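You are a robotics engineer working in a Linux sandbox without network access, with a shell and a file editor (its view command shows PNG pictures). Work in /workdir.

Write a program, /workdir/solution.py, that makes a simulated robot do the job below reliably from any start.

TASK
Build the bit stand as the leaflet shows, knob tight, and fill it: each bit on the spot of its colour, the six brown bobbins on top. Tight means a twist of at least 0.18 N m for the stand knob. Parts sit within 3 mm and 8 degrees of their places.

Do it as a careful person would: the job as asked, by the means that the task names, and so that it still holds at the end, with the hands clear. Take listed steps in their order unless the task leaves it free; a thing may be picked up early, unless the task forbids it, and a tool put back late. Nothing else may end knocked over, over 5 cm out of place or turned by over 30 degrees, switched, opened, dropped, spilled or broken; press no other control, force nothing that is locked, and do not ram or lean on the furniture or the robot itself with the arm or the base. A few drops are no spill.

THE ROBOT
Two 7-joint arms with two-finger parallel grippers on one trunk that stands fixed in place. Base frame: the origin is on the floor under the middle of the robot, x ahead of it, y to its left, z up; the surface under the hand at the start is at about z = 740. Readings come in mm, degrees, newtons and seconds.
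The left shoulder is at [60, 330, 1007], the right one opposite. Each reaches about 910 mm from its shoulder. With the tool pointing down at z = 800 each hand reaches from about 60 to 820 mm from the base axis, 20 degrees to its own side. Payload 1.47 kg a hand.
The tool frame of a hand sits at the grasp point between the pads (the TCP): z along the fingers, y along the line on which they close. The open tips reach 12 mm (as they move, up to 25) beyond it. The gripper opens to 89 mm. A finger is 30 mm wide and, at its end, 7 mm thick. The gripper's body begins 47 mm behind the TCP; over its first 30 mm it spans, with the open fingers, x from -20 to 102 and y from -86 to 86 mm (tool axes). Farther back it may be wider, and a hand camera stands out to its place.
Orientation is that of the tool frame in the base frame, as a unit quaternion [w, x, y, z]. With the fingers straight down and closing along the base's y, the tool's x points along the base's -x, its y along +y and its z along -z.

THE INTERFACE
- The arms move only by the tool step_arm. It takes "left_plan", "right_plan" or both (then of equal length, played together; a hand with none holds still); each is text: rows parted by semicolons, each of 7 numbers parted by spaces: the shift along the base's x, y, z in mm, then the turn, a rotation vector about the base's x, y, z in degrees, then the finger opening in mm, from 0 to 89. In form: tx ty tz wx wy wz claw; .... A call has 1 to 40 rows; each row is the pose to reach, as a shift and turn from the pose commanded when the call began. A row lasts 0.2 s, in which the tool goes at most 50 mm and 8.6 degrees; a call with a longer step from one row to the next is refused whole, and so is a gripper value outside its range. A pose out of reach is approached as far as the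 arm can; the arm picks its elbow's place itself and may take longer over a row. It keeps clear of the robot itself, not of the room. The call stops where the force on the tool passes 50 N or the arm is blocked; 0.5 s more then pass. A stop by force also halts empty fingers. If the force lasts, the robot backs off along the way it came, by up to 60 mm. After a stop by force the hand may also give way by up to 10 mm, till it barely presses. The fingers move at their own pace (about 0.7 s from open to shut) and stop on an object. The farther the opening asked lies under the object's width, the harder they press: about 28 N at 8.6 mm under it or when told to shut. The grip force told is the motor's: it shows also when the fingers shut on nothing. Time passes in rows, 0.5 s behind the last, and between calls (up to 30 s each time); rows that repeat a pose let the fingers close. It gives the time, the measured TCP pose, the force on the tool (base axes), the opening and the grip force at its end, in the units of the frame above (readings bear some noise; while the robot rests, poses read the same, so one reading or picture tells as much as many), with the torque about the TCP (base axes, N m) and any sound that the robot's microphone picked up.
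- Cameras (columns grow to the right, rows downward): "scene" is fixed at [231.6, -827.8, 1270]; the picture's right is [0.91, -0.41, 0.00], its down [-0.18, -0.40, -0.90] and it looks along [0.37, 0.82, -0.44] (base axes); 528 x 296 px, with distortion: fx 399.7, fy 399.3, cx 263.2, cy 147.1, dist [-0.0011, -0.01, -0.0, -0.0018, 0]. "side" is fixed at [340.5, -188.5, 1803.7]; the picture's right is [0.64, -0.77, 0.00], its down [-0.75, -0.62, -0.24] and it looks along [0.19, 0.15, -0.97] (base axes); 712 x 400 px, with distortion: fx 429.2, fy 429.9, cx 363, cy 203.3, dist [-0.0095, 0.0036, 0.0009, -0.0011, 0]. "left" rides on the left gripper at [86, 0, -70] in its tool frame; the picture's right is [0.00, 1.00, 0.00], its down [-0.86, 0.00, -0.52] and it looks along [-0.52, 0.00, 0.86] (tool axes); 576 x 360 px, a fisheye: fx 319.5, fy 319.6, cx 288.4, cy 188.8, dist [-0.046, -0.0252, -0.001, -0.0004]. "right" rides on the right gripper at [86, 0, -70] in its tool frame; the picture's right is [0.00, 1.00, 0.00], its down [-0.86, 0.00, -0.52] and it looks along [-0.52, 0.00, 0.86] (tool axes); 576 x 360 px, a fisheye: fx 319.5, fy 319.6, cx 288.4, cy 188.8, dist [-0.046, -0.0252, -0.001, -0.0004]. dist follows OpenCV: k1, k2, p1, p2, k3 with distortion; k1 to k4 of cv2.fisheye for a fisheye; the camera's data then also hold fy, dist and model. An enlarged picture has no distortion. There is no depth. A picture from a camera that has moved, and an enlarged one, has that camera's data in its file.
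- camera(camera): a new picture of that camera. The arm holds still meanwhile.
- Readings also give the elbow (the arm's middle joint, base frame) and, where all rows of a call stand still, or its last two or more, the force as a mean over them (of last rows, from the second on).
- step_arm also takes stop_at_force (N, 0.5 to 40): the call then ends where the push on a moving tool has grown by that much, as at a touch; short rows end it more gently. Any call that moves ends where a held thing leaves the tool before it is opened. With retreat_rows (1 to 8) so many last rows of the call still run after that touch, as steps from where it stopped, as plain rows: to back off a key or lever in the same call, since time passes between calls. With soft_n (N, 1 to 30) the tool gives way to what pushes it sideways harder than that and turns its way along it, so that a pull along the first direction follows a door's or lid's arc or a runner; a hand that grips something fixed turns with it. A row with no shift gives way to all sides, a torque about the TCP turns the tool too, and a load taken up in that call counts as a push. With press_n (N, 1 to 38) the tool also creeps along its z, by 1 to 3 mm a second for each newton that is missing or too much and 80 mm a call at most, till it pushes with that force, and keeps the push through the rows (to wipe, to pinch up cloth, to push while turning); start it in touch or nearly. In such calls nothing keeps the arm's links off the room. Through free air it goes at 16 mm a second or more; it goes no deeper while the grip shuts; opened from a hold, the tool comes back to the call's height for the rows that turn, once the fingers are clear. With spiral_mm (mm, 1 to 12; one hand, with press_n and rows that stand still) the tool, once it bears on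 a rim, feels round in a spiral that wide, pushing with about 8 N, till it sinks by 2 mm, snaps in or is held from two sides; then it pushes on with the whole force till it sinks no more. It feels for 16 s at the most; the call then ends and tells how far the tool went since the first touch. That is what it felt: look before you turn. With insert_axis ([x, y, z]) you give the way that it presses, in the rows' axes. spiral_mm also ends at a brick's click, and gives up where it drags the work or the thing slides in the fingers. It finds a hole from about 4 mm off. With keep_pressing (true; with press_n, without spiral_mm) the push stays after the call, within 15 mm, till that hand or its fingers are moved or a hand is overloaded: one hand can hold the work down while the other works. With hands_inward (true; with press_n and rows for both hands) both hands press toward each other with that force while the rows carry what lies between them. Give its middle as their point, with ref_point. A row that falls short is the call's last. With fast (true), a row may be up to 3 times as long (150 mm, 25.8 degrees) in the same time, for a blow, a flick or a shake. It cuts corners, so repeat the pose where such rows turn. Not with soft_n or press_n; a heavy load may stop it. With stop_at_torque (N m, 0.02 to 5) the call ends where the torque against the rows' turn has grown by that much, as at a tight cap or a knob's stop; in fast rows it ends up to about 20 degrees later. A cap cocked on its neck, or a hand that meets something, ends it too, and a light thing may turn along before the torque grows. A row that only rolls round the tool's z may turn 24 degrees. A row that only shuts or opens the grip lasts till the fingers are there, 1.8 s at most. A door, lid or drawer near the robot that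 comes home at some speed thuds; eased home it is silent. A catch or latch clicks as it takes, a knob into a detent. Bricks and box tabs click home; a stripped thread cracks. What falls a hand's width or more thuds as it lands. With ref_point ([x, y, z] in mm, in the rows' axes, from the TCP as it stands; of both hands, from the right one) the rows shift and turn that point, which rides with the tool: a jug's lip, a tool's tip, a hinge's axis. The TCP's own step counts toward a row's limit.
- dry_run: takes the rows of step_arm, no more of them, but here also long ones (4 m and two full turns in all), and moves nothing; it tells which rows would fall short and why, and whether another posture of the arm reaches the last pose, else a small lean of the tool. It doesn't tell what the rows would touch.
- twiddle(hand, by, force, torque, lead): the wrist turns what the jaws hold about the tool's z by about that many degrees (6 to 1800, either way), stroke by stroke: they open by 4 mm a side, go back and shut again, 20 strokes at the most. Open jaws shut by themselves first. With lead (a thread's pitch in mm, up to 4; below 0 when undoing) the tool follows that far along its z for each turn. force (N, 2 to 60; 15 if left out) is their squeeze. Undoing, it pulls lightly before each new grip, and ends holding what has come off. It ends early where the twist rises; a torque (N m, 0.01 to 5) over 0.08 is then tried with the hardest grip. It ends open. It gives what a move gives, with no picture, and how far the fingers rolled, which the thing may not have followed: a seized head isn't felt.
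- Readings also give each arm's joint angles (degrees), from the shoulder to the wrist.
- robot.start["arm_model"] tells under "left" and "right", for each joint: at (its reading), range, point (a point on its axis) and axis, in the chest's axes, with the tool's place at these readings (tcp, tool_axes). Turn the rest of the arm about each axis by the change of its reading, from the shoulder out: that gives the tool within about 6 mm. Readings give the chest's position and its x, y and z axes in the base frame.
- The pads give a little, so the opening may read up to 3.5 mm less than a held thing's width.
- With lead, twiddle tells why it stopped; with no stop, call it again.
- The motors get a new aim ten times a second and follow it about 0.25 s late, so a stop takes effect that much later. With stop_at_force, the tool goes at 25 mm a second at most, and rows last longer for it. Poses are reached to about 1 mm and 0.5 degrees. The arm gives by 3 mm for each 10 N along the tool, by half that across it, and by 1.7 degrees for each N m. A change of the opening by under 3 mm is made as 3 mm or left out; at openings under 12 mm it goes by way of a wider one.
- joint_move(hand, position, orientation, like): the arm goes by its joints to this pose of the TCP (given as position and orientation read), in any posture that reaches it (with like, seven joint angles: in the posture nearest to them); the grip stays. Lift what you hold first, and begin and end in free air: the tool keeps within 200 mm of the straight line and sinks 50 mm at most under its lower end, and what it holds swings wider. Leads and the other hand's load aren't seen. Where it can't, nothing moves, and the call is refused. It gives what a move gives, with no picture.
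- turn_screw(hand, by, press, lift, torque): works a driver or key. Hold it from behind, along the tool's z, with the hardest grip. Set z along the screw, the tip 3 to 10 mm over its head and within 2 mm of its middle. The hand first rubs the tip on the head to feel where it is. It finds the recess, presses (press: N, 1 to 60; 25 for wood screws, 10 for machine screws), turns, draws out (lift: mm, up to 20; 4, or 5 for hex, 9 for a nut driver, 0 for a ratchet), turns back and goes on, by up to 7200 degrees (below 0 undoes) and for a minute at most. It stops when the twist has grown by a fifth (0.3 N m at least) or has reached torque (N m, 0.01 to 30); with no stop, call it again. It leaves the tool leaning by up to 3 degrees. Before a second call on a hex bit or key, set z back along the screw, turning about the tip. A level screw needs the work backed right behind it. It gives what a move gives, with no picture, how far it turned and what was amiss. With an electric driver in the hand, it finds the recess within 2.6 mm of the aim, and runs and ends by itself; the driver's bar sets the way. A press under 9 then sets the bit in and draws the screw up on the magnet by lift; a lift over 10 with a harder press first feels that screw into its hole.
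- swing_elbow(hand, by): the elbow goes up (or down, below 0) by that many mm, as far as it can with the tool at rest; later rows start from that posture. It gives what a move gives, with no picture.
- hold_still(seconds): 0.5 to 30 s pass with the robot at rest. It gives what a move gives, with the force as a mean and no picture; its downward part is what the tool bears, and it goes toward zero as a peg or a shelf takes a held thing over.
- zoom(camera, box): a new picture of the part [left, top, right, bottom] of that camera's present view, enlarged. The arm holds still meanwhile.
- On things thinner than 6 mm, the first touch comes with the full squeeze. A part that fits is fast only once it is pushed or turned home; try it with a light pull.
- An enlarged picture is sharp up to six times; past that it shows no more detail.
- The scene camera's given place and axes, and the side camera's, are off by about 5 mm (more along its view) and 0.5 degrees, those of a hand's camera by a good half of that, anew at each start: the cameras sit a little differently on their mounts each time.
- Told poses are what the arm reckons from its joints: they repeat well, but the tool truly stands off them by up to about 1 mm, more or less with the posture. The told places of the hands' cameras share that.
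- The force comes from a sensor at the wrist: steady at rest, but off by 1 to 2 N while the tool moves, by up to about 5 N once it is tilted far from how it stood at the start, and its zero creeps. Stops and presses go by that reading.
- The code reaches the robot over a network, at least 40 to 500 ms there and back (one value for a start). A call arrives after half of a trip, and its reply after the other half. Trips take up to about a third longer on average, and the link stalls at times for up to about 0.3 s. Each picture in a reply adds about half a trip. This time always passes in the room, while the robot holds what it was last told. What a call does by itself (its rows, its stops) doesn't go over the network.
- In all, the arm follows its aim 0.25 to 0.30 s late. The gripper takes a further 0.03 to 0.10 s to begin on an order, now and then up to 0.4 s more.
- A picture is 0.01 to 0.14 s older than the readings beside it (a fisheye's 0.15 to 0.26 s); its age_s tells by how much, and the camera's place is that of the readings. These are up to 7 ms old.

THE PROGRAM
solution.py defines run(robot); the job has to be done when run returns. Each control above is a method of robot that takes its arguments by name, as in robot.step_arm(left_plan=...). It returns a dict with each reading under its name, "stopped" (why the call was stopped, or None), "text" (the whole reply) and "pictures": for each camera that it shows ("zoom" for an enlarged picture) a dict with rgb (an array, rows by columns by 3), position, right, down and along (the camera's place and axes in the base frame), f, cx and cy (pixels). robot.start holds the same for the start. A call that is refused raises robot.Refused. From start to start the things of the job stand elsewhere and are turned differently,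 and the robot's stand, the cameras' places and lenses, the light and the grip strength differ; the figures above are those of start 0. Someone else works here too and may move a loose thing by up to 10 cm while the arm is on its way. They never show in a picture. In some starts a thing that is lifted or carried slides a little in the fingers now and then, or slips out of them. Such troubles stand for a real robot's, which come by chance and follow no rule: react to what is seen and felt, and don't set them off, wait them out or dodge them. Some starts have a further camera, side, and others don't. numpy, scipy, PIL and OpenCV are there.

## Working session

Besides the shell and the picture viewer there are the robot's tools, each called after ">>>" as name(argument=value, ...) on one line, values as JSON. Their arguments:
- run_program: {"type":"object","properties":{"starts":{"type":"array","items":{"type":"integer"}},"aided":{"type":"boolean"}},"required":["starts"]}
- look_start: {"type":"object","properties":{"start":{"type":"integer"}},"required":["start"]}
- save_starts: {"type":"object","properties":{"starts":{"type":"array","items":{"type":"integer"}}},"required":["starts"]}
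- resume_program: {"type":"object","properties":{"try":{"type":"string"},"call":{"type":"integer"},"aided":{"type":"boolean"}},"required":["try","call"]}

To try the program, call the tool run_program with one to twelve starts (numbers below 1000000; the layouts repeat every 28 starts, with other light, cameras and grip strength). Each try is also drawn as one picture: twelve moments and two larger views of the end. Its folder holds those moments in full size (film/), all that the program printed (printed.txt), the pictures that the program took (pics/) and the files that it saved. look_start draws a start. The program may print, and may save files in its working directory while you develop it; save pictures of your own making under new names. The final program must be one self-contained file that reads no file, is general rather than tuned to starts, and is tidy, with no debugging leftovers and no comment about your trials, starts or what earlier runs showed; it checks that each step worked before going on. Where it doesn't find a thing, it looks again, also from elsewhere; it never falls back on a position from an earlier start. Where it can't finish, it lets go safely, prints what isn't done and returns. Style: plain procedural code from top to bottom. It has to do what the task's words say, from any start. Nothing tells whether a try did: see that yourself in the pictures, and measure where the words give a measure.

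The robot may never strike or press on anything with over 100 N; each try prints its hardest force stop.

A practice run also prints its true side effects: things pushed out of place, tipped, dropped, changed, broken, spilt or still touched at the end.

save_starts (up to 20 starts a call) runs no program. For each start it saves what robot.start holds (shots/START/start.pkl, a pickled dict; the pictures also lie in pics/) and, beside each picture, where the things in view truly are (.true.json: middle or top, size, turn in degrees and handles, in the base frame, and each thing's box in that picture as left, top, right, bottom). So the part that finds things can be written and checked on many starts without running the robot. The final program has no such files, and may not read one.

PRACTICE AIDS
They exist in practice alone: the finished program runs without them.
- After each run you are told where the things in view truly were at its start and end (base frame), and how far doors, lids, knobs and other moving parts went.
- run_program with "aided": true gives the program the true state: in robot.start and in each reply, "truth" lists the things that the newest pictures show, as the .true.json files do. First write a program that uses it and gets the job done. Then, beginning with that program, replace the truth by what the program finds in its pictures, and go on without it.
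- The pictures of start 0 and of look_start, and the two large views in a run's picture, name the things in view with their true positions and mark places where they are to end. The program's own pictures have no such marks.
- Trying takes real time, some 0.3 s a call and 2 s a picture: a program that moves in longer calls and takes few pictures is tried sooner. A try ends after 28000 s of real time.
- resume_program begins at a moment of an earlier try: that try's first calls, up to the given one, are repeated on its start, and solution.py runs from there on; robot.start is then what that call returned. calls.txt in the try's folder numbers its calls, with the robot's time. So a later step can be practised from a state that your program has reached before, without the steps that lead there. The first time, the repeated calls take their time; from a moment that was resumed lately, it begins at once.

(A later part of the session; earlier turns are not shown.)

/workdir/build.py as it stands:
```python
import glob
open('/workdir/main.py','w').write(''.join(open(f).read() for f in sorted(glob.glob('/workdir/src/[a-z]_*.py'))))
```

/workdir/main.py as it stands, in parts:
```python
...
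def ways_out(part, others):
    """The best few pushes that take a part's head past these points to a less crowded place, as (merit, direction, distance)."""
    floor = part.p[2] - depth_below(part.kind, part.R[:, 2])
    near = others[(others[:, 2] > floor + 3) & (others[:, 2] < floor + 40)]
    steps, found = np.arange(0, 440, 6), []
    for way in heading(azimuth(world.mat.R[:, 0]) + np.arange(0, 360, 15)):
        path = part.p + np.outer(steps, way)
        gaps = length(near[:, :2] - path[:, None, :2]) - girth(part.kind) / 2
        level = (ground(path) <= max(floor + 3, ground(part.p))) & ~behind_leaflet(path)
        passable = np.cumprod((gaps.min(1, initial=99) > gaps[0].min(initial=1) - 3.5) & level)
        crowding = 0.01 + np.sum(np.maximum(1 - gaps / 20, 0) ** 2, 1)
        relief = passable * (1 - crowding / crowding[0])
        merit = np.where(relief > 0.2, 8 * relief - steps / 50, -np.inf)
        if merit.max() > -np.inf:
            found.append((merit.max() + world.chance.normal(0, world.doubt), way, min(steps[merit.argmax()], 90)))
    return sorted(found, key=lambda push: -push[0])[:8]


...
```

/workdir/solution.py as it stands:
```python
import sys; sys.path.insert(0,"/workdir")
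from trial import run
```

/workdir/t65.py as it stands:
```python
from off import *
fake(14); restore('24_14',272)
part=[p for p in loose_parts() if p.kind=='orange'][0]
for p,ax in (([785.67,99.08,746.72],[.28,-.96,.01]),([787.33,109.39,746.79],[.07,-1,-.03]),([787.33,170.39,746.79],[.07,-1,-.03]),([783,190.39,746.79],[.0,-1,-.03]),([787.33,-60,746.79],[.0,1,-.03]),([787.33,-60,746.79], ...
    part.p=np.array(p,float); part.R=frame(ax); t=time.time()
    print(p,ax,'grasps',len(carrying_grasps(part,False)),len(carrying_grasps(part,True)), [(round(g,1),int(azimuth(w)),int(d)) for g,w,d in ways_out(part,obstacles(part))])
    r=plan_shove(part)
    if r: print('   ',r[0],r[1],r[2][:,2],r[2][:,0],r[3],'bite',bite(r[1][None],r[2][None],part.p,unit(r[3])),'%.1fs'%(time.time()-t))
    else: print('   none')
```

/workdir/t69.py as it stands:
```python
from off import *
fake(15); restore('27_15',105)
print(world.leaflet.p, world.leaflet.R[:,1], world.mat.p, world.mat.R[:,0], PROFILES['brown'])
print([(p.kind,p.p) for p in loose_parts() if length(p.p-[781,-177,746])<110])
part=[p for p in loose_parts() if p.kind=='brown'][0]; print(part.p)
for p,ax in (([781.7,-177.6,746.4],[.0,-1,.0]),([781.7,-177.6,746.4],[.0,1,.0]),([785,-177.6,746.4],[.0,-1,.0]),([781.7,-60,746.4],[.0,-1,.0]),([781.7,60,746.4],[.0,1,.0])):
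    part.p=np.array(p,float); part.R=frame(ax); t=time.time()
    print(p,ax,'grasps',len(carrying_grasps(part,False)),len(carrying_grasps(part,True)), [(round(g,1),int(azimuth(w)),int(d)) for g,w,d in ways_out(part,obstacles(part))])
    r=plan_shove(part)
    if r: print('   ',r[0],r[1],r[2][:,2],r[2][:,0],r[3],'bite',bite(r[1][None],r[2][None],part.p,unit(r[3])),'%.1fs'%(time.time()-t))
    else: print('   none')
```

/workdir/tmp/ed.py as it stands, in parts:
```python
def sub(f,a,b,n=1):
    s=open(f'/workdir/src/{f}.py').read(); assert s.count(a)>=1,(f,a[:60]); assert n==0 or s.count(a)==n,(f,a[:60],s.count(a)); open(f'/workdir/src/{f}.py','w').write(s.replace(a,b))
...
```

```bash
cd /workdir/tmp; cat > e_b.py <<'E'
from ed import *
sub('g_plan','np.where(relief > 0.2, 8 * relief - steps / 50, -np.inf)','np.where(relief > 0.2, 8 * relief - steps / 50 - 8 * (relief < 0.35), -np.inf)')
E
python e_b.py; cd ..; python build.py; python t69.py | tail -10 | sed 's/np.float64//g'; python t65.py | sed 's/np.float64//g' | grep -v grasps; cat src/a_head.py src/b_arm.py
```

```text
[781.7, -177.6, 746.4] [0.0, -1, 0.0] grasps 0 0 [((-7.7), -90, 84), ((-12.5), 89, 90)]
    right [ 779.19 -213.32  771.98] [ 0.33 -0.24 -0.91] [ 0.08  0.97 -0.23] [ 0.13 98.    0.  ] bite [3.01] 1.9s
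[781.7, -177.6, 746.4] [0.0, 1, 0.0] grasps 0 0 [((-7.7), -90, 84), ((-13.0), 89, 90)]
    right [ 779.28 -141.87  771.98] [ 0.33  0.24 -0.91] [ 0.08 -0.97 -0.23] [ -0.12 -92.     0.  ] bite [3.01] 1.9s
[785, -177.6, 746.4] [0.0, -1, 0.0] grasps 0 0 [((2.5), -90, 90), ((-2.8), 89, 90), ((-6.4), -105, 18), ((-6.6), 164, 6), ((-6.9), -150, 6)]
    right [ 778.49 -213.32  771.98] [ 0.33 -0.24 -0.91] [ 0.08  0.97 -0.23] [ 0.13 98.    0.  ] bite [1.68] 3.0s
[781.7, -60, 746.4] [0.0, -1, 0.0] grasps 0 0 [((-0.4), -90, 90), ((-1.5), 89, 90)]
    right [769.59 -31.58 771.82] [ 0.57 -0.   -0.82] [-0. -1. -0.] [ -0.13 -98.     0.  ] bite [-2.79] 2.3s
[781.7, 60, 746.4] [0.0, 1, 0.0] grasps 0 0 [((1.1), 89, 90), ((-2.7), -90, 90)]
   none
    left [777.27  56.04 772.28] [ 0.33 -0.24 -0.91] [ 0.08  0.97 -0.23] [-0.11 74.    0.  ] bite [0.86] 4.0s
    left [781.68  73.33 770.93] [ 0.34  0.   -0.94] [-0.  1.  0.] [-0.1 68.   0. ] bite [0.36] 4.3s
    left [762.28 161.05 779.  ] [ 0.1  -0.59 -0.8 ] [ 0.41 -0.71  0.57] [22.5  13.03  0.  ] bite [-3.2] 4.3s
    left [761.49 179.96 777.95] [ 0.09 -0.33 -0.94] [ 0.24 -0.91  0.34] [25.1   6.77  0.  ] bite [-2.75] 4.0s
    right [778.8  -16.76 772.28] [ 0.33  0.24 -0.91] [ 0.08 -0.97 -0.23] [  0.14 -98.     0.  ] bite [0.98] 2.8s
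    right [779.68 -96.04 770.93] [ 0.34  0.   -0.94] [-0.  1.  0.] [-0.14 98.    0.  ] bite [-0.32] 2.8s
    right [779.35 -96.04 770.93] [ 0.34  0.   -0.94] [-0.  1.  0.] [-0.14 98.    0.  ] bite [1.05] 2.4s
   none
"""Builds the bit stand and fills it. Lengths are in mm, angles in degrees, poses are (position, rotation matrix)."""
from types import SimpleNamespace as Record

import cv2
import numpy as np
from scipy.optimize import least_squares
from scipy.spatial.transform import Rotation

cv2.setNumThreads(1)

HANDS = ("left", "right")
UP = np.array([0.0, 0.0, 1.0])
TABLE = 740.0
CRUISE = 975.0  # height of the TCP for long moves
WRIST = 247.0  # its distance from the middle of the wrist

rig = Record()  # the robot, its latest readings and its calibration
world = Record()  # what is known about the things on the table


class Setback(Exception):
    """A step did not work out; its caller looks again and repeats it."""


class Surprise(Setback):
    """The stand, or something else in the hand's way, is not where it was thought to be."""


TROUBLES = (Setback, ValueError, LookupError, cv2.error)  # the last three: a picture or a plan held nothing to reckon with


# ---------------------------------------------------------------- geometry

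def length(v):
    return np.linalg.norm(v, axis=-1)


def unit(v):
    v = np.asarray(v, float)
    return v / np.maximum(length(v), 1e-9)[..., None]


def turn(vector):
    return Rotation.from_rotvec(np.array(vector, float), degrees=True).as_matrix()


def turn_between(old, new):
    return Rotation.from_matrix(new @ np.swapaxes(old, -1, -2)).as_rotvec(degrees=True)


def spin(angle):
    return turn(np.multiply.outer(angle, UP))


def heading(angle):
    return spin(angle)[..., 0]


def azimuth(v):
    return np.degrees(np.arctan2(v[..., 1], v[..., 0]))


def wrap(angle, period=360.0):
    return (angle + period / 2) % period - period / 2


def flat(v):
    return np.asarray(v, float) * [1, 1, 0]


def at_height(point, z):
    return flat(point) + z * UP


def frame(z, x=(1, 0.12, 0.05)):
    """The rotation with this z axis whose x axis is nearest to x."""
    z = unit(z)
    x = unit(x - z * np.sum(z * x, -1, keepdims=True))
    return np.stack([x, np.cross(z, x), z], -1)


def ring(radius, z, centre=(0, 0), count=32):
    return radius * heading(np.arange(count) * 360 / count) + [centre[0], centre[1], z]


def solid(profile, centre=(0, 0), count=32):
    """Points on a convex turned body; the profile lists (height, radius)."""
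    return np.vstack([ring(radius, z, centre, count) for z, radius in profile])


def changed(record, **fields):
    return Record(**{**vars(record), **fields})


def placed(thing, points):
    """Points of a thing's own frame in the frame that its pose is given in."""
    return points @ thing.R.T + thing.p


def within(p, R, thing):
    """The thing with its pose given in the frame (p, R)."""
    return changed(thing, p=(thing.p - p) @ R, R=R.T @ thing.R)


def out_of(p, R, thing):
    return changed(thing, p=p + R @ thing.p, R=R @ thing.R)


def grid(*axes):
    return np.stack(np.meshgrid(*axes, indexing="ij"), -1)


# ---------------------------------------------------------------- arms

def connect(robot):
    start = robot.start
    rig.robot, rig.readings, rig.grip, rig.busy = robot, dict(start), None, None
    rig.claw = {hand: min(start[hand + "_grip_width"], 89) for hand in HANDS}
    rig.lens = {hand: start["pictures"].get(hand) or robot.camera(camera=hand)["pictures"][hand] for hand in HANDS}
    rig.offset = {hand: np.zeros(6) for hand in HANDS}
    rig.wood = {hand: np.array([0.14, -0.25]) for hand in HANDS}
    rig.arm = {}
    chest, chest_axes = np.array(start["chest position"]), np.array(start["chest axes"])
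    for hand in HANDS:
        model = start["arm_model"][hand]
        rig.arm[hand] = Record(
            at=np.array(model["at"]), range=np.array(model["range"]), points=chest + model["point"] @ chest_axes,
            axes=unit(model["axis"] @ chest_axes), tcp=chest + model["tcp"] @ chest_axes,
            tool=(model["tool_axes"] @ chest_axes).T)


def shoulder(hand):
    return rig.arm[hand].points[0]


def side_of(hand):
    return 1 if hand == "left" else -1


def other(hand):
    return "left" if hand == "right" else "right"


def pose(hand):
    w, x, y, z = rig.readings[hand + "_orientation"]
    return np.array(rig.readings[hand + "_position"], float), Rotation.from_quat([x, y, z, w]).as_matrix()


def opening(hand):
    return rig.readings[hand + "_grip_width"]


def load(hand):
    return -rig.readings[hand + "_ft_force"][2]


def forward(hand, joints):
    """For rows of joint angles: the tool's poses, and a point and an axis for every joint."""
    arm = rig.arm[hand]
    turns = turn(((joints - arm.at)[..., None] * arm.axes).reshape(-1, 3)).reshape(-1, 7, 3, 3)
    R, shift = np.tile(np.eye(3), (len(joints), 1, 1)), 0
    points, axes = [], []
    for i in range(7):
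        points.append(R @ arm.points[i] + shift)
        axes.append(R @ arm.axes[i])
        R = R @ turns[:, i]
        shift = points[i] - R @ arm.points[i]
    return R @ arm.tcp + shift, R @ arm.tool, np.stack(points, 1), np.stack(axes, 1)


def postures(hand, p, R):
    """Elbow-up joint angles for rows of tool poses, and how many degrees each leaves to spare (below 0: out of reach)."""
    arm = rig.arm[hand]
    p, R = np.reshape(p, (-1, 3)), np.reshape(R, (-1, 3, 3))
    joints = np.tile([0.0, 15, 0, 100, 0, 55, 0], (len(p), 1))
    joints[:, 0] = arm.axes[0, 2] * azimuth(p - WRIST * R[:, :, 2] - shoulder(hand))
    stiffness = np.array([0, 0, 0.3, 0, 0.1, 0])
    for i in range(32):
        tcp, tool, points, axes = forward(hand, joints)
        miss = np.hstack([(p - tcp) / 300, np.cross(tool[:, :, 2], R[:, :, 2])])
        tilts = np.cross(tool[:, None, :, 2], np.cross(axes, tool[:, None, :, 2]))
        J = np.concatenate([np.cross(axes, tcp[:, None] - points) / 300, tilts], 2)[:, :6]
        JJ = J @ J.transpose(0, 2, 1)
        pull = -np.radians(joints[:, :6]) * stiffness * (i < 24)
        wish = J @ miss[..., None] + 1e-3 * pull[..., None]
        change = np.degrees(np.linalg.solve(JJ + 1e-3 * np.eye(6), wish)[..., 0])
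        joints[:, :6] += change * np.minimum(1, 20 / (np.abs(change).max(1, keepdims=True) + 1e-9))
    tcp, tool, points, axes = forward(hand, joints)
    joints[:, 6] = np.sum(turn_between(tool, R) * axes[:, 6], 1)
    spare = np.minimum(joints - arm.range[:, 0], arm.range[:, 1] - joints).min(1)
    elbow = (points[:, 3] - shoulder(hand)) * [1, side_of(hand), 1]
    behind = np.where(elbow[:, 0] < 30, 32 - elbow[:, 1], 99)  # the elbow stays off what is behind and beside the shoulder
    across = np.minimum(length(flat(points[:, 5] - shoulder(other(hand)))) - 300, side_of(hand) * points[:, 5, 1] + 260) / 3
    spare = np.min([spare, joints[:, 3] - 27, behind, across], 0)
    missed = (length(p - tcp) > 1) | (np.sum(tool[:, :, 2] * R[:, :, 2], 1) < 0.9999)
    return joints, np.where(missed, -99, spare)


def command(name, **arguments):
    try:
        reply = getattr(rig.robot, name)(**arguments)
    except rig.robot.Refused as refusal:
        raise Setback(f"{name} was refused: {refusal}")
    rig.readings.update(reply)
    return reply


def play(hand, rows, **options):
    """Plays rows of (shift, turn) at the present opening; tells why the call stopped, if it did."""
    plan = "; ".join(" ".join(f"{v:.3f}" for v in [*row, rig.claw[hand]]) for row in rows)
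    stopped = command("step_arm", **{hand + "_plan": plan}, **options)["stopped"]
    if stopped and "left the tool" in stopped:
        raise Setback("the part slipped out of the fingers")
    return stopped


def bump(hand):
    """Notes the pose in which the hand met something, so that it comes from another side next time."""
    world.bumps.append(pose(hand))
    raise Surprise(f"the {hand} hand met something on its way")


def arrive(hand, p, stopped):
    if stopped:
        bump(hand)
    if length(pose(hand)[0] - p) > 6:
        raise Surprise(f"the {hand} hand did not get where it was sent")


def rows_to(hand, p, R=None, stride=40.0):
    p0, R0 = pose(hand)
    whole = np.r_[p - p0, np.zeros(3) if R is None else turn_between(R0, R)]
    count = int(np.clip(np.ceil(max(length(whole[:3]) / stride, length(whole[3:]) / 8)), 1, 40))
    return np.outer(np.arange(1, count + 1) / count, whole)


def glide(hand, p, R=None, **options):
    """Moves the tool along a straight line; goes on once if it falls short, as it does after a push."""
    stopped = play(hand, rows_to(hand, p, R), **options)
    if not stopped and length(pose(hand)[0] - p) > 2.5:
        stopped = play(hand, rows_to(hand, p, R), **options)
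    arrive(hand, p, stopped)


def nudge(hand, shift, **options):
    glide(hand, pose(hand)[0] + shift, **options)


def feel_down(hand, depth, force=3, stride=None, up=UP, **options):
    """Lowers the tool till it touches; tells how far it went."""
    before = pose(hand)[0]
    play(hand, rows_to(hand, before - depth * up, stride=stride or max(2, depth / 12)), stop_at_force=force, **options)
    return (before - pose(hand)[0]) @ up


def set_claw(hand, width):
    rig.claw[hand] = float(np.clip(width, 0, 89))
    play(hand, np.zeros((3, 6)))


def swing(hand, goal, p=None, R=None, splits=3):
    """Goes to a posture by the joints. Where the tool would sag or stray on the way, goes by a raised halfway posture."""
    path = np.linspace(rig.readings[hand + "_joint angles"], goal, 11)
    tcps, tools = forward(hand, path)[:2]
    strays = tcps - np.linspace(tcps[0], tcps[-1], 11)
    if splits == 0 or (strays[:, 2].min() > -30 and length(strays).max() < 150):
        x, y, z, w = Rotation.from_matrix(tools[-1] if R is None else R).as_quat().tolist()
        position = (tcps[-1] if p is None else p).tolist()
        try:
            reply = command("joint_move", hand=hand, position=position, orientation=[w, x, y, z], like=goal.tolist())
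        except Setback:
            if splits == 0:
                raise
        else:
            if reply["stopped"]:
                raise Setback(f"the {hand} arm was stopped on its way: {reply['stopped']}")
            return
    halfways = path[5] + np.outer(np.arange(-20, 21), [0, 0.6, 0, 0.8, 0, 0, 0])
    swing(hand, halfways[np.abs(forward(hand, halfways)[0][:, 2] - tcps[[0, -1], 2].mean() - 15).argmin()], splits=splits - 1)
    swing(hand, goal, p, R, splits - 1)


def joint_move(hand, p, R):
    joints, spare = postures(hand, p, R)
    if spare[0] < 3:
        raise Setback(f"a pose is out of the {hand} arm's reach")
    swing(hand, joints[0], p, R)


def above(hand, p, R, share=1.0):
    """The point at this share of the way up to cruising height; that way bends inward where the arm would be stretched."""
    lift = np.maximum(CRUISE - p[..., 2:], 0) * UP
    reach = p + lift - WRIST * R[..., 2] - shoulder(hand)
    return p + share * lift - share ** 2 * np.clip(length(reach) - 700, 0, 0.4 * length(lift))[..., None] * unit(flat(reach))


def climb(hand, p, R, shares, **options):
    """Follows the way up from a pose, or down to it."""
    points = np.array([above(hand, p, R, share) for share in shares])
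    arrive(hand, points[-1], play(hand, np.c_[points - pose(hand)[0], 0 * points], **options))


def rise(hand):
    if pose(hand)[0][2] < CRUISE - 15:
        climb(hand, *pose(hand), np.linspace(0, 1, 7)[1:])


def park(hand):
    """Takes the hand to its side of the table, from where its camera overlooks the stand."""
    p, inward = np.array([450, 495 * side_of(hand), 1015]), unit([0.3, -side_of(hand), 0])
    if length(pose(hand)[0] - p) > 20:
        rise(hand)
        joint_move(hand, p, frame(0.5 * inward - UP, -inward))


def travel(hand, p, R):
    """Goes up, over and carefully down to a pose, with the other arm out of the way unless it is at work."""
    if rig.busy != other(hand):
        park(other(hand))
    rise(hand)
    joint_move(hand, above(hand, p, R), R)
    if p[2] < CRUISE - 1:
        climb(hand, p, R, np.linspace(1, 0, 7)[1:], stop_at_force=5)
```

```bash
cd /workdir; python build.py; cp solution.py dev_solution.py; cp main.py solution.py; echo '{"real":6500,"setbacks":18}' > opt.json; rm -rf tmp/src_before_28; cp -r src tmp/src_before_28; awk 'length>130' solution.py | wc -l; grep -n "open(\|print(" solution.py; python -c "import solution"
```

```text
0
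1038:            print("skipping a view:", setback)
1794:            print("setting it down as it is:", setback)
1799:            print("setting it down right here:", setback)
2093:            print(f"{job.name}: {surprise}")
2226:            print(setback)
2244:            print(f"{job.name}: {setback}")
2281:            print("not done:", job.name)
```

>>> run_program(starts=[26,27,40,41,42,43,44,45,46,47,48,49])

```text
start 26: the program ran to its end; ended at 2758 s after 1293 calls; force stops 0; side effects: none; picture: runs/028_start26/film.png
truly, at the start (base frame, mm): bit stand base middle [620.0, 10.0, 809.0], turned -90.0 degrees; barrel stone middle [675.0, 132.0, 757.0], turned 50.0 degrees; bullet stone middle [712.0, 122.0, 755.0], turned -66.0 degrees; ball stone middle [696.0, 323.0, 754.0], turned -30.0 degrees; cup stone middle [558.0, 186.0, 757.0], turned -114.0 degrees; saucer stone middle [686.0, 171.0, 760.0], turned -121.0 degrees; felt cone middle [651.0, 297.0, 760.0], turned 45.0 degrees; rubber point middle [587.0, 136.0, 759.0], turned -96.0 degrees; bristle wheel middle [702.0, 259.0, 759.0], turned -122.0 degrees; flap wheel middle [668.0, 361.0, 758.0], turned -135.0 degrees; buffing wheel middle [753.0, -136.0, 760.0], turned -148.0 degrees; turned spacer middle [539.0, -258.0, 764.0], turned 80.0 degrees; upper tier middle [475.0, -160.0, 778.0], turned 26.0 degrees; sanding bobbin middle [722.0, 166.0, 755.0], turned 129.0 degrees; sanding bobbin middle [741.0, -82.0, 755.0], turned 131.0 degrees; sanding bobbin middle [748.0, -228.0, 755.0], turned 67.0 degrees
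truly, at the end (base frame, mm): bit stand base middle [622.0, 8.0, 809.0], turned -90.0 degrees; barrel stone middle [556.0, 9.0, 791.0], turned 60.0 degrees; bullet stone middle [568.0, -31.0, 794.0], turned 105.0 degrees; ball stone middle [601.0, -55.0, 792.0], turned 72.0 degrees; cup stone middle [642.0, -54.0, 791.0], turned 102.0 degrees; saucer stone middle [675.0, -30.0, 790.0], turned 110.0 degrees; felt cone middle [688.0, 8.0, 794.0], turned -4.0 degrees; rubber point middle [676.0, 47.0, 793.0], turned 62.0 degrees; bristle wheel middle [642.0, 72.0, 791.0], turned -53.0 degrees; flap wheel middle [602.0, 71.0, 791.0], turned 83.0 degrees; buffing wheel middle [569.0, 47.0, 790.0], turned 41.0 degrees; turned spacer middle [622.0, 8.0, 785.0], turned -164.0 degrees; upper tier middle [622.0, 8.0, 829.0], turned -29.0 degrees; sanding bobbin middle [638.0, 37.0, 833.0], turned -60.0 degrees; sanding bobbin middle [656.0, 8.0, 833.0], turned -47.0 degrees; sanding bobbin middle [605.0, -22.0, 833.0], turned 131.0 degrees
white bit: the white bit does not go into its socket

start 27: the program ran to its end; ended at 3357 s after 1558 calls; force stops 0; side effects: none; picture: runs/028_start27/film.png
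truly, at the start (base frame, mm): bit stand base middle [620.0, 10.0, 809.0], turned -90.0 degrees; barrel stone middle [548.0, 140.0, 757.0], turned -145.0 degrees; bullet stone middle [752.0, 153.0, 755.0], turned -179.0 degrees; ball stone middle [685.0, 292.0, 754.0], turned -103.0 degrees; cup stone middle [644.0, 222.0, 758.0], turned -84.0 degrees; saucer stone middle [748.0, 231.0, 760.0], turned -131.0 degrees; felt cone middle [746.0, 304.0, 756.0], turned 173.0 degrees; rubber point middle [686.0, 219.0, 755.0], turned -117.0 degrees; bristle wheel middle [691.0, 333.0, 759.0], turned 147.0 degrees; flap wheel middle [634.0, 391.0, 751.0], turned -174.0 degrees; buffing wheel middle [717.0, 149.0, 760.0], turned -78.0 degrees; turned spacer middle [466.0, -218.0, 764.0], turned 46.0 degrees; upper tier middle [555.0, -160.0, 778.0], turned -90.0 degrees; sanding bobbin middle [744.0, 73.0, 755.0], turned 124.0 degrees; sanding bobbin middle [733.0, 26.0, 755.0], turned -82.0 degrees; sanding bobbin middle [695.0, -354.0, 755.0], turned 75.0 degrees
truly, at the end (base frame, mm): bit stand base middle [622.0, 11.0, 809.0], turned -88.0 degrees; barrel stone middle [555.0, 10.0, 792.0], turned -179.0 degrees; bullet stone middle [570.0, -29.0, 794.0], turned 37.0 degrees; ball stone middle [604.0, -51.0, 792.0], turned 74.0 degrees; cup stone middle [644.0, -50.0, 791.0], turned 125.0 degrees; saucer stone middle [677.0, -25.0, 791.0], turned 124.0 degrees; felt cone middle [688.0, 13.0, 794.0], turned 160.0 degrees; rubber point middle [675.0, 52.0, 793.0], turned 15.0 degrees; bristle wheel middle [640.0, 75.0, 791.0], turned -57.0 degrees; flap wheel middle [601.0, 74.0, 791.0], turned 118.0 degrees; buffing wheel middle [568.0, 49.0, 790.0], turned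 39.0 degrees; turned spacer middle [622.0, 12.0, 785.0], turned 90.0 degrees; upper tier middle [622.0, 12.0, 829.0], turned -84.0 degrees; sanding bobbin middle [636.0, 43.0, 833.0], turned -64.0 degrees; sanding bobbin middle [601.0, 39.0, 833.0], turned 61.0 degrees; sanding bobbin middle [608.0, -19.0, 833.0], turned 130.0 degrees
white bit: the white part is not where it was
white bit: the white bit does not go into its socket
white bit: the white bit does not go into its socket
spacer: the spacer is not right in its place
knob: the knob is not right in its place
brown bobbin: the brown part cannot be put down as it is held
setting it down as it is: the brown part cannot be put down as it is held
brown bobbin: the brown part is hemmed in
brown bobbin: the brown part is hemmed in

start 40: the program ran to its end; ended at 2281 s after 1133 calls; force stops 0; side effects: none; picture: runs/028_start40/film.png
truly, at the start (base frame, mm): bit stand base middle [620.0, -40.0, 809.0], turned -90.0 degrees; barrel stone middle [603.0, 77.0, 757.0], turned 11.0 degrees; bullet stone middle [717.0, 155.0, 755.0], turned 146.0 degrees; ball stone middle [713.0, 331.0, 754.0], turned 61.0 degrees; cup stone middle [713.0, 121.0, 754.0], turned -6.0 degrees; saucer stone middle [752.0, 90.0, 760.0], turned -44.0 degrees; felt cone middle [700.0, 288.0, 756.0], turned 122.0 degrees; rubber point middle [694.0, 91.0, 755.0], turned 43.0 degrees; bristle wheel middle [616.0, 343.0, 759.0], turned -70.0 degrees; flap wheel middle [592.0, 224.0, 774.0], turned -90.0 degrees; buffing wheel middle [550.0, 108.0, 756.0], turned 140.0 degrees; turned spacer middle [480.0, -294.0, 764.0], turned 81.0 degrees; upper tier middle [534.0, -216.0, 778.0], turned 176.0 degrees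; sanding bobbin middle [762.0, -167.0, 755.0], turned -102.0 degrees; sanding bobbin middle [759.0, 36.0, 755.0], turned -63.0 degrees; sanding bobbin middle [697.0, -426.0, 761.0], turned -55.0 degrees
truly, at the end (base frame, mm): bit stand base middle [622.0, -41.0, 809.0], turned -90.0 degrees; barrel stone middle [556.0, -42.0, 792.0], turned 63.0 degrees; bullet stone middle [569.0, -80.0, 794.0], turned 74.0 degrees; ball stone middle [602.0, -104.0, 792.0], turned 58.0 degrees; cup stone middle [643.0, -104.0, 791.0], turned 129.0 degrees; saucer stone middle [676.0, -80.0, 790.0], turned 147.0 degrees; felt cone middle [688.0, -41.0, 794.0], turned -3.0 degrees; rubber point middle [676.0, -3.0, 794.0], turned -128.0 degrees; bristle wheel middle [643.0, 22.0, 791.0], turned 70.0 degrees; flap wheel middle [602.0, 21.0, 791.0], turned 154.0 degrees; buffing wheel middle [569.0, -3.0, 791.0], turned -144.0 degrees; turned spacer middle [622.0, -41.0, 785.0], turned -124.0 degrees; upper tier middle [622.0, -41.0, 829.0], turned -90.0 degrees; sanding bobbin middle [639.0, -11.0, 833.0], turned -50.0 degrees; sanding bobbin middle [605.0, -12.0, 833.0], turned 59.0 degrees; sanding bobbin middle [589.0, -42.0, 833.0], turned -141.0 degrees
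white bit: the part slipped out of the fingers
knob: the left hand did not get where it was sent

start 41: the program ran to its end; ended at 2815 s after 1161 calls; force stops 0; side effects: none; picture: runs/028_start41/film.png
truly, at the start (base frame, mm): bit stand base middle [670.0, 10.0, 809.0], turned -90.0 degrees; barrel stone middle [596.0, 198.0, 757.0], turned 178.0 degrees; bullet stone middle [732.0, 140.0, 755.0], turned -31.0 degrees; ball stone middle [740.0, 294.0, 754.0], turned 139.0 degrees; cup stone middle [691.0, 208.0, 758.0], turned -56.0 degrees; saucer stone middle [778.0, 201.0, 760.0], turned -91.0 degrees; felt cone middle [660.0, 307.0, 760.0], turned -59.0 degrees; rubber point middle [785.0, 66.0, 755.0], turned 93.0 degrees; bristle wheel middle [739.0, 233.0, 756.0], turned -80.0 degrees; flap wheel middle [686.0, 363.0, 758.0], turned 164.0 degrees; buffing wheel middle [766.0, 160.0, 760.0], turned -154.0 degrees; turned spacer middle [610.0, -260.0, 764.0], turned -90.0 degrees; upper tier middle [504.0, -174.0, 777.0], turned 121.0 degrees; sanding bobbin middle [673.0, -113.0, 755.0], turned 71.0 degrees; sanding bobbin middle [800.0, -152.0, 755.0], turned 112.0 degrees; sanding bobbin middle [766.0, -325.0, 755.0], turned -133.0 degrees
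truly, at the end (base frame, mm): bit stand base middle [662.0, 8.0, 809.0], turned -90.0 degrees; barrel stone middle [596.0, 9.0, 791.0], turned -74.0 degrees; bullet stone middle [607.0, -30.0, 794.0], turned 64.0 degrees; ball stone middle [640.0, -55.0, 792.0], turned 51.0 degrees; cup stone middle [681.0, -53.0, 791.0], turned 117.0 degrees; saucer stone middle [714.0, -30.0, 791.0], turned 116.0 degrees; felt cone middle [728.0, 8.0, 794.0], turned 34.0 degrees; rubber point middle [714.0, 47.0, 794.0], turned 60.0 degrees; bristle wheel middle [682.0, 71.0, 791.0], turned 6.0 degrees; flap wheel middle [642.0, 71.0, 791.0], turned 35.0 degrees; buffing wheel middle [609.0, 47.0, 791.0], turned 68.0 degrees; turned spacer middle [661.0, 8.0, 785.0], turned -73.0 degrees; upper tier middle [662.0, 8.0, 829.0], turned -151.0 degrees; sanding bobbin middle [645.0, -21.0, 833.0], turned 128.0 degrees; sanding bobbin middle [696.0, 8.0, 833.0], turned -1.0 degrees; sanding bobbin middle [678.0, -21.0, 833.0], turned -170.0 degrees
tier: the tier is not right in its place

start 42: the program ran to its end; ended at 2253 s after 1122 calls; force stops 0; side effects: none; picture: runs/028_start42/film.png
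truly, at the start (base frame, mm): bit stand base middle [620.0, -40.0, 809.0], turned -90.0 degrees; barrel stone middle [745.0, 143.0, 757.0], turned -108.0 degrees; bullet stone middle [783.0, 108.0, 746.0], turned -164.0 degrees; ball stone middle [635.0, 334.0, 753.0], turned 45.0 degrees; cup stone middle [763.0, -19.0, 754.0], turned -151.0 degrees; saucer stone middle [756.0, 41.0, 760.0], turned -130.0 degrees; felt cone middle [702.0, 332.0, 756.0], turned -57.0 degrees; rubber point middle [662.0, 119.0, 759.0], turned -91.0 degrees; bristle wheel middle [691.0, 268.0, 759.0], turned -166.0 degrees; flap wheel middle [683.0, 224.0, 758.0], turned 76.0 degrees; buffing wheel middle [620.0, 80.0, 764.0], turned -120.0 degrees; turned spacer middle [491.0, -304.0, 764.0], turned -49.0 degrees; upper tier middle [555.0, -210.0, 778.0], turned -90.0 degrees; sanding bobbin middle [685.0, -251.0, 759.0], turned -92.0 degrees; sanding bobbin middle [759.0, -88.0, 755.0], turned -180.0 degrees; sanding bobbin middle [738.0, -324.0, 755.0], turned 22.0 degrees
truly, at the end (base frame, mm): bit stand base middle [622.0, -41.0, 809.0], turned -90.0 degrees; barrel stone middle [556.0, -40.0, 791.0], turned 73.0 degrees; bullet stone middle [568.0, -78.0, 794.0], turned -120.0 degrees; ball stone middle [601.0, -103.0, 792.0], turned 56.0 degrees; cup stone middle [641.0, -104.0, 791.0], turned 113.0 degrees; saucer stone middle [675.0, -80.0, 790.0], turned 119.0 degrees; felt cone middle [688.0, -41.0, 794.0], turned 22.0 degrees; rubber point middle [676.0, -2.0, 793.0], turned 37.0 degrees; bristle wheel middle [643.0, 22.0, 790.0], turned -57.0 degrees; flap wheel middle [602.0, 22.0, 791.0], turned 110.0 degrees; buffing wheel middle [569.0, -2.0, 791.0], turned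 40.0 degrees; turned spacer middle [622.0, -40.0, 785.0], turned 28.0 degrees; upper tier middle [621.0, -40.0, 829.0], turned -29.0 degrees; sanding bobbin middle [655.0, -40.0, 833.0], turned -154.0 degrees; sanding bobbin middle [604.0, -71.0, 833.0], turned 101.0 degrees; sanding bobbin middle [639.0, -11.0, 833.0], turned -24.0 degrees

start 43: the program ran to its end; ended at 2372 s after 1140 calls; force stops 0; side effects: none; picture: runs/028_start43/film.png
truly, at the start (base frame, mm): bit stand base middle [599.0, -41.0, 809.0], turned -163.0 degrees; barrel stone middle [537.0, 175.0, 757.0], turned -6.0 degrees; bullet stone middle [748.0, -3.0, 755.0], turned -50.0 degrees; ball stone middle [685.0, 302.0, 754.0], turned 122.0 degrees; cup stone middle [731.0, 97.0, 754.0], turned -54.0 degrees; saucer stone middle [676.0, 159.0, 760.0], turned 165.0 degrees; felt cone middle [601.0, 298.0, 756.0], turned 60.0 degrees; rubber point middle [557.0, 109.0, 755.0], turned 153.0 degrees; bristle wheel middle [565.0, 261.0, 759.0], turned -125.0 degrees; flap wheel middle [709.0, 259.0, 758.0], turned 130.0 degrees; buffing wheel middle [734.0, 141.0, 760.0], turned -19.0 degrees; turned spacer middle [470.0, -314.0, 764.0], turned -90.0 degrees; upper tier middle [555.0, -210.0, 778.0], turned -90.0 degrees; sanding bobbin middle [756.0, -200.0, 755.0], turned -2.0 degrees; sanding bobbin middle [654.0, -207.0, 759.0], turned 157.0 degrees; sanding bobbin middle [607.0, -278.0, 755.0], turned -4.0 degrees
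truly, at the end (base frame, mm): bit stand base middle [601.0, -43.0, 809.0], turned -161.0 degrees; barrel stone middle [580.0, 19.0, 791.0], turned -141.0 degrees; bullet stone middle [547.0, -5.0, 794.0], turned 67.0 degrees; ball stone middle [534.0, -43.0, 792.0], turned 101.0 degrees; cup stone middle [548.0, -83.0, 791.0], turned 71.0 degrees; saucer stone middle [581.0, -106.0, 790.0], turned 97.0 degrees; felt cone middle [622.0, -106.0, 794.0], turned -121.0 degrees; rubber point middle [654.0, -81.0, 793.0], turned 60.0 degrees; bristle wheel middle [667.0, -43.0, 790.0], turned -34.0 degrees; flap wheel middle [654.0, -4.0, 791.0], turned 26.0 degrees; buffing wheel middle [619.0, 19.0, 791.0], turned 41.0 degrees; turned spacer middle [600.0, -44.0, 785.0], turned -112.0 degrees; upper tier middle [601.0, -44.0, 829.0], turned 138.0 degrees; sanding bobbin middle [612.0, -76.0, 833.0], turned -123.0 degrees; sanding bobbin middle [568.0, -37.0, 833.0], turned -30.0 degrees; sanding bobbin middle [590.0, -10.0, 833.0], turned 145.0 degrees
white bit: the right hand met something on its way
white bit: the right hand met something on its way
the right hand did not get where it was sent

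start 44: the program ran to its end; ended at 2387 s after 1142 calls; force stops 0; side effects: none; picture: runs/028_start44/film.png
truly, at the start (base frame, mm): bit stand base middle [620.0, -40.0, 809.0], turned -90.0 degrees; barrel stone middle [735.0, 116.0, 757.0], turned 140.0 degrees; bullet stone middle [730.0, 35.0, 755.0], turned 39.0 degrees; ball stone middle [679.0, 218.0, 754.0], turned 139.0 degrees; cup stone middle [569.0, -168.0, 754.0], turned 91.0 degrees; saucer stone middle [666.0, 163.0, 760.0], turned 136.0 degrees; felt cone middle [734.0, 297.0, 756.0], turned 166.0 degrees; rubber point middle [685.0, 86.0, 755.0], turned -52.0 degrees; bristle wheel middle [636.0, 347.0, 761.0], turned -86.0 degrees; flap wheel middle [754.0, 207.0, 758.0], turned 133.0 degrees; buffing wheel middle [733.0, 160.0, 760.0], turned 95.0 degrees; turned spacer middle [548.0, -269.0, 764.0], turned 28.0 degrees; upper tier middle [454.0, -70.0, 776.0], turned -72.0 degrees; sanding bobbin middle [743.0, -144.0, 755.0], turned -44.0 degrees; sanding bobbin middle [592.0, -217.0, 755.0], turned -115.0 degrees; sanding bobbin middle [601.0, -270.0, 755.0], turned 41.0 degrees
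truly, at the end (base frame, mm): bit stand base middle [621.0, -42.0, 809.0], turned -90.0 degrees; barrel stone middle [554.0, -42.0, 792.0], turned 75.0 degrees; bullet stone middle [568.0, -80.0, 794.0], turned 61.0 degrees; ball stone middle [600.0, -104.0, 792.0], turned 77.0 degrees; cup stone middle [641.0, -104.0, 791.0], turned 150.0 degrees; saucer stone middle [674.0, -80.0, 790.0], turned -59.0 degrees; felt cone middle [687.0, -42.0, 794.0], turned 3.0 degrees; rubber point middle [675.0, -3.0, 793.0], turned 56.0 degrees; bristle wheel middle [641.0, 21.0, 791.0], turned 106.0 degrees; flap wheel middle [601.0, 22.0, 791.0], turned 76.0 degrees; buffing wheel middle [567.0, -3.0, 791.0], turned 64.0 degrees; turned spacer middle [621.0, -41.0, 785.0], turned -179.0 degrees; upper tier middle [621.0, -41.0, 829.0], turned 151.0 degrees; sanding bobbin middle [603.0, -13.0, 833.0], turned 64.0 degrees; sanding bobbin middle [638.0, -70.0, 833.0], turned -151.0 degrees; sanding bobbin middle [586.0, -42.0, 833.0], turned 70.0 degrees
grey bit: the grey part is not where it was

start 45: the program ran to its end; ended at 2875 s after 1184 calls; force stops 0; side effects: none; picture: runs/028_start45/film.png
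truly, at the start (base frame, mm): bit stand base middle [620.0, -40.0, 809.0], turned -90.0 degrees; barrel stone middle [747.0, -14.0, 757.0], turned 29.0 degrees; bullet stone middle [556.0, 104.0, 755.0], turned -58.0 degrees; ball stone middle [580.0, 229.0, 757.0], turned 155.0 degrees; cup stone middle [638.0, 142.0, 758.0], turned -162.0 degrees; saucer stone middle [756.0, 160.0, 760.0], turned -162.0 degrees; felt cone middle [683.0, 185.0, 756.0], turned 60.0 degrees; rubber point middle [747.0, 73.0, 755.0], turned -33.0 degrees; bristle wheel middle [662.0, 296.0, 763.0], turned -15.0 degrees; flap wheel middle [746.0, 248.0, 758.0], turned -40.0 degrees; buffing wheel middle [689.0, 82.0, 760.0], turned 110.0 degrees; turned spacer middle [478.0, -232.0, 764.0], turned 40.0 degrees; upper tier middle [451.0, -59.0, 776.0], turned 21.0 degrees; sanding bobbin middle [730.0, 106.0, 755.0], turned 168.0 degrees; sanding bobbin middle [635.0, -151.0, 755.0], turned -39.0 degrees; sanding bobbin middle [683.0, -445.0, 746.0], turned -89.0 degrees
truly, at the end (base frame, mm): bit stand base middle [622.0, -42.0, 809.0], turned -91.0 degrees; barrel stone middle [555.0, -41.0, 792.0], turned 104.0 degrees; bullet stone middle [569.0, -79.0, 794.0], turned 98.0 degrees; ball stone middle [601.0, -104.0, 792.0], turned 34.0 degrees; cup stone middle [641.0, -104.0, 791.0], turned 109.0 degrees; saucer stone middle [675.0, -81.0, 790.0], turned 117.0 degrees; felt cone middle [687.0, -42.0, 794.0], turned -1.0 degrees; rubber point middle [675.0, -4.0, 794.0], turned 61.0 degrees; bristle wheel middle [642.0, 21.0, 791.0], turned -8.0 degrees; flap wheel middle [602.0, 21.0, 791.0], turned 107.0 degrees; buffing wheel middle [568.0, -1.0, 791.0], turned 75.0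 degrees; turned spacer middle [622.0, -41.0, 785.0], turned -69.0 degrees; upper tier middle [622.0, -42.0, 829.0], turned -150.0 degrees; sanding bobbin middle [588.0, -42.0, 833.0], turned 74.0 degrees; sanding bobbin middle [639.0, -71.0, 833.0], turned -129.0 degrees; sanding bobbin middle [638.0, -12.0, 833.0], turned -91.0 degrees
blue bit: the blue bit does not go into its socket
blue bit: the blue part has turned in the fingers
white bit: the left arm was stopped on its way: stopped (left hand): the held thing left the tool; the commanded pose is now the measured one

start 46: the program ran to its end; ended at 5966 s after 3350 calls; force stops 0; side effects: none; picture: runs/028_start46/film.png
truly, at the start (base frame, mm): bit stand base middle [620.0, -40.0, 809.0], turned -90.0 degrees; barrel stone middle [758.0, 105.0, 757.0], turned 87.0 degrees; bullet stone middle [720.0, 122.0, 755.0], turned -35.0 degrees; ball stone middle [661.0, 231.0, 756.0], turned 89.0 degrees; cup stone middle [696.0, 184.0, 754.0], turned -169.0 degrees; saucer stone middle [736.0, 180.0, 760.0], turned -131.0 degrees; felt cone middle [657.0, 328.0, 756.0], turned 146.0 degrees; rubber point middle [592.0, 138.0, 776.0], turned -90.0 degrees; bristle wheel middle [566.0, 317.0, 759.0], turned -58.0 degrees; flap wheel middle [720.0, 334.0, 758.0], turned 106.0 degrees; buffing wheel middle [659.0, 140.0, 764.0], turned -26.0 degrees; turned spacer middle [560.0, -310.0, 764.0], turned -90.0 degrees; upper tier middle [499.0, -211.0, 778.0], turned -104.0 degrees; sanding bobbin middle [743.0, -261.0, 755.0], turned -40.0 degrees; sanding bobbin middle [756.0, -46.0, 755.0], turned 144.0 degrees; sanding bobbin middle [691.0, -330.0, 755.0], turned -17.0 degrees
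truly, at the end (base frame, mm): bit stand base middle [620.0, -40.0, 800.0], turned -90.0 degrees; barrel stone middle [555.0, -40.0, 782.0], turned 82.0 degrees; bullet stone middle [567.0, -79.0, 785.0], turned 83.0 degrees; ball stone middle [600.0, -103.0, 783.0], turned 52.0 degrees; cup stone middle [640.0, -103.0, 782.0], turned -128.0 degrees; saucer stone middle [674.0, -79.0, 781.0], turned 97.0 degrees; felt cone middle [687.0, -41.0, 785.0], turned -5.0 degrees; rubber point middle [577.0, -197.0, 756.0], turned 50.0 degrees; bristle wheel middle [720.0, 124.0, 761.0], turned 10.0 degrees; flap wheel middle [601.0, 23.0, 782.0], turned 82.0 degrees; buffing wheel middle [566.0, -1.0, 782.0], turned 90.0 degrees; turned spacer middle [620.0, -40.0, 776.0], turned 41.0 degrees; upper tier middle [620.0, -40.0, 820.0], turned -144.0 degrees; sanding bobbin middle [742.0, -261.0, 757.0], turned -41.0 degrees; sanding bobbin middle [755.0, -46.0, 757.0], turned 144.0 degrees; sanding bobbin middle [689.0, -330.0, 757.0], turned -17.0 degrees
stand is not where it was
black bit: the stand is not where it was
black bit: the stand is not where it was
black bit: the stand is not where it was
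black bit: the stand is not where it was
yellow bit: the stand is not where it was
yellow bit: the stand is not where it was
yellow bit: the stand is not where it was
yellow bit: the stand is not where it was
yellow bit: the stand is not where it was
yellow bit: the stand is not where it was
yellow bit: the stand is not where it was
yellow bit: the stand is not where it was
yellow bit: the stand is not where it was
black bit: the stand is not where it was
black bit: the stand is not where it was
black bit: the stand is not where it was
black bit: the stand is not where it was
black bit: the stand is not where it was
black bit: the stand is not where it was
yellow bit: the stand is not where it was
yellow bit: the stand is not where it was
yellow bit: the stand is not where it was
yellow bit: the stand is not where it was
yellow bit: the stand is not where it was
yellow bit: the stand is not where it was
yellow bit: the stand is not where it was
yellow bit: the stand is not where it was
yellow bit: the stand is not where it was
yellow bit: the stand is not where it was
yellow bit: the stand is not where it was
yellow bit: the stand is not where it was
yellow bit: the stand is not where it was
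yellow bit: the stand is not where it was
yellow bit: the stand is not where it was
yellow bit: the stand is not where it was
yellow bit: the stand is not where it was
yellow bit: the stand is not where it was
yellow bit: the stand is not where it was
yellow bit: the stand is not where it was
yellow bit: the stand is not where it was
yellow bit: the stand is not where it was
yellow bit: the stand is not where it was
yellow bit: the stand is not where it was
yellow bit: the stand is not where it was
yellow bit: the stand is not where it was
yellow bit: the stand is not where it was
yellow bit: the stand is not where it was
yellow bit: the stand is not where it was
yellow bit: the stand is not where it was
yellow bit: the stand is not where it was
yellow bit: the stand is not where it was
yellow bit: the stand is not where it was
yellow bit: the stand is not where it was
yellow bit: the stand is not where it was
yellow bit: the stand is not where it was
not done: yellow bit
not done: knob
not done: brown bobbin
not done: brown bobbin
not done: brown bobbin
not done: brown bobbin
not done: brown bobbin
not done: brown bobbin

start 47: the program ran to its end; ended at 2498 s after 1206 calls; force stops 0; side effects: none; picture: runs/028_start47/film.png
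truly, at the start (base frame, mm): bit stand base middle [620.0, 60.0, 809.0], turned -90.0 degrees; barrel stone middle [689.0, 276.0, 757.0], turned -55.0 degrees; bullet stone middle [617.0, 275.0, 759.0], turned 51.0 degrees; ball stone middle [740.0, 343.0, 754.0], turned 48.0 degrees; cup stone middle [763.0, 45.0, 754.0], turned -130.0 degrees; saucer stone middle [729.0, 226.0, 760.0], turned -92.0 degrees; felt cone middle [703.0, 412.0, 756.0], turned -106.0 degrees; rubber point middle [730.0, 266.0, 755.0], turned -38.0 degrees; bristle wheel middle [567.0, 378.0, 759.0], turned 173.0 degrees; flap wheel middle [650.0, 432.0, 758.0], turned -59.0 degrees; buffing wheel middle [752.0, -13.0, 760.0], turned 129.0 degrees; turned spacer middle [449.0, -136.0, 759.0], turned -143.0 degrees; upper tier middle [555.0, -110.0, 778.0], turned -90.0 degrees; sanding bobbin middle [759.0, -122.0, 755.0], turned 86.0 degrees; sanding bobbin middle [746.0, 168.0, 755.0], turned 130.0 degrees; sanding bobbin middle [656.0, -295.0, 755.0], turned -95.0 degrees
truly, at the end (base frame, mm): bit stand base middle [614.0, 60.0, 809.0], turned -90.0 degrees; barrel stone middle [548.0, 61.0, 791.0], turned 110.0 degrees; bullet stone middle [561.0, 22.0, 794.0], turned 107.0 degrees; ball stone middle [594.0, -2.0, 792.0], turned 63.0 degrees; cup stone middle [634.0, -3.0, 791.0], turned 75.0 degrees; saucer stone middle [667.0, 21.0, 790.0], turned 139.0 degrees; felt cone middle [680.0, 60.0, 794.0], turned -44.0 degrees; rubber point middle [668.0, 99.0, 793.0], turned 58.0 degrees; bristle wheel middle [635.0, 123.0, 790.0], turned 46.0 degrees; flap wheel middle [594.0, 124.0, 791.0], turned 130.0 degrees; buffing wheel middle [561.0, 99.0, 790.0], turned 74.0 degrees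; turned spacer middle [614.0, 61.0, 785.0], turned -104.0 degrees; upper tier middle [614.0, 61.0, 829.0], turned -90.0 degrees; sanding bobbin middle [597.0, 90.0, 833.0], turned 60.0 degrees; sanding bobbin middle [648.0, 61.0, 833.0], turned -63.0 degrees; sanding bobbin middle [597.0, 31.0, 833.0], turned 106.0 degrees
tier: the tier is not right in its place
brown bobbin: the part slipped out of the fingers
brown bobbin: the part slipped out of the fingers

start 48: the program ran to its end; ended at 2238 s after 1075 calls; force stops 0; side effects: none; picture: runs/028_start48/film.png
truly, at the start (base frame, mm): bit stand base middle [620.0, -40.0, 809.0], turned -90.0 degrees; barrel stone middle [718.0, 87.0, 757.0], turned 35.0 degrees; bullet stone middle [726.0, 169.0, 755.0], turned -123.0 degrees; ball stone middle [687.0, 297.0, 754.0], turned 148.0 degrees; cup stone middle [740.0, -134.0, 754.0], turned -88.0 degrees; saucer stone middle [586.0, 107.0, 764.0], turned 89.0 degrees; felt cone middle [697.0, 340.0, 756.0], turned 50.0 degrees; rubber point middle [741.0, 9.0, 755.0], turned -47.0 degrees; bristle wheel middle [625.0, 328.0, 759.0], turned -30.0 degrees; flap wheel middle [728.0, 266.0, 758.0], turned -97.0 degrees; buffing wheel middle [702.0, 134.0, 760.0], turned -159.0 degrees; turned spacer middle [545.0, -297.0, 764.0], turned -138.0 degrees; upper tier middle [458.0, -116.0, 777.0], turned 0.0 degrees; sanding bobbin middle [623.0, -155.0, 755.0], turned 167.0 degrees; sanding bobbin middle [760.0, -181.0, 755.0], turned 120.0 degrees; sanding bobbin middle [738.0, -286.0, 755.0], turned -103.0 degrees
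truly, at the end (base frame, mm): bit stand base middle [621.0, -42.0, 809.0], turned -90.0 degrees; barrel stone middle [555.0, -41.0, 792.0], turned 103.0 degrees; bullet stone middle [568.0, -80.0, 794.0], turned 73.0 degrees; ball stone middle [601.0, -104.0, 792.0], turned 82.0 degrees; cup stone middle [642.0, -104.0, 791.0], turned 143.0 degrees; saucer stone middle [675.0, -80.0, 790.0], turned 146.0 degrees; felt cone middle [688.0, -42.0, 794.0], turned 33.0 degrees; rubber point middle [675.0, -3.0, 793.0], turned 62.0 degrees; bristle wheel middle [643.0, 21.0, 791.0], turned 64.0 degrees; flap wheel middle [601.0, 21.0, 791.0], turned 82.0 degrees; buffing wheel middle [569.0, -2.0, 791.0], turned 68.0 degrees; turned spacer middle [621.0, -42.0, 785.0], turned -132.0 degrees; upper tier middle [622.0, -42.0, 829.0], turned -151.0 degrees; sanding bobbin middle [604.0, -12.0, 833.0], turned 30.0 degrees; sanding bobbin middle [656.0, -42.0, 833.0], turned -160.0 degrees; sanding bobbin middle [638.0, -12.0, 833.0], turned -151.0 degrees
knob: the knob is not right in its place

start 49: the program ran to its end; ended at 2394 s after 1152 calls; force stops 0; side effects: none; picture: runs/028_start49/film.png
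truly, at the start (base frame, mm): bit stand base middle [670.0, -40.0, 809.0], turned -90.0 degrees; barrel stone middle [794.0, 126.0, 757.0], turned -30.0 degrees; bullet stone middle [609.0, 155.0, 755.0], turned -126.0 degrees; ball stone middle [650.0, 280.0, 756.0], turned 178.0 degrees; cup stone middle [680.0, 154.0, 758.0], turned -112.0 degrees; saucer stone middle [747.0, 152.0, 760.0], turned -123.0 degrees; felt cone middle [736.0, 379.0, 747.0], turned -46.0 degrees; rubber point middle [694.0, 87.0, 759.0], turned 62.0 degrees; bristle wheel middle [640.0, 242.0, 763.0], turned 123.0 degrees; flap wheel middle [744.0, 269.0, 758.0], turned 164.0 degrees; buffing wheel middle [807.0, -60.0, 760.0], turned -70.0 degrees; turned spacer middle [586.0, -319.0, 764.0], turned -10.0 degrees; upper tier middle [605.0, -210.0, 778.0], turned -90.0 degrees; sanding bobbin middle [726.0, -240.0, 759.0], turned 16.0 degrees; sanding bobbin middle [814.0, -228.0, 755.0], turned 132.0 degrees; sanding bobbin middle [778.0, -298.0, 755.0], turned -60.0 degrees
truly, at the end (base frame, mm): bit stand base middle [672.0, -41.0, 809.0], turned -90.0 degrees; barrel stone middle [606.0, -42.0, 792.0], turned 60.0 degrees; bullet stone middle [619.0, -80.0, 794.0], turned 72.0 degrees; ball stone middle [651.0, -104.0, 792.0], turned 51.0 degrees; cup stone middle [692.0, -104.0, 791.0], turned 107.0 degrees; saucer stone middle [726.0, -80.0, 791.0], turned 114.0 degrees; felt cone middle [738.0, -41.0, 794.0], turned -22.0 degrees; rubber point middle [726.0, -2.0, 793.0], turned 33.0 degrees; bristle wheel middle [693.0, 21.0, 791.0], turned 75.0 degrees; flap wheel middle [652.0, 22.0, 791.0], turned 75.0 degrees; buffing wheel middle [619.0, -3.0, 791.0], turned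 75.0 degrees; turned spacer middle [672.0, -41.0, 785.0], turned -141.0 degrees; upper tier middle [672.0, -41.0, 829.0], turned -90.0 degrees; sanding bobbin middle [638.0, -41.0, 833.0], turned 94.0 degrees; sanding bobbin middle [656.0, -12.0, 833.0], turned 29.0 degrees; sanding bobbin middle [707.0, -42.0, 833.0], turned -150.0 degrees
knob: the left hand did not get where it was sent
```

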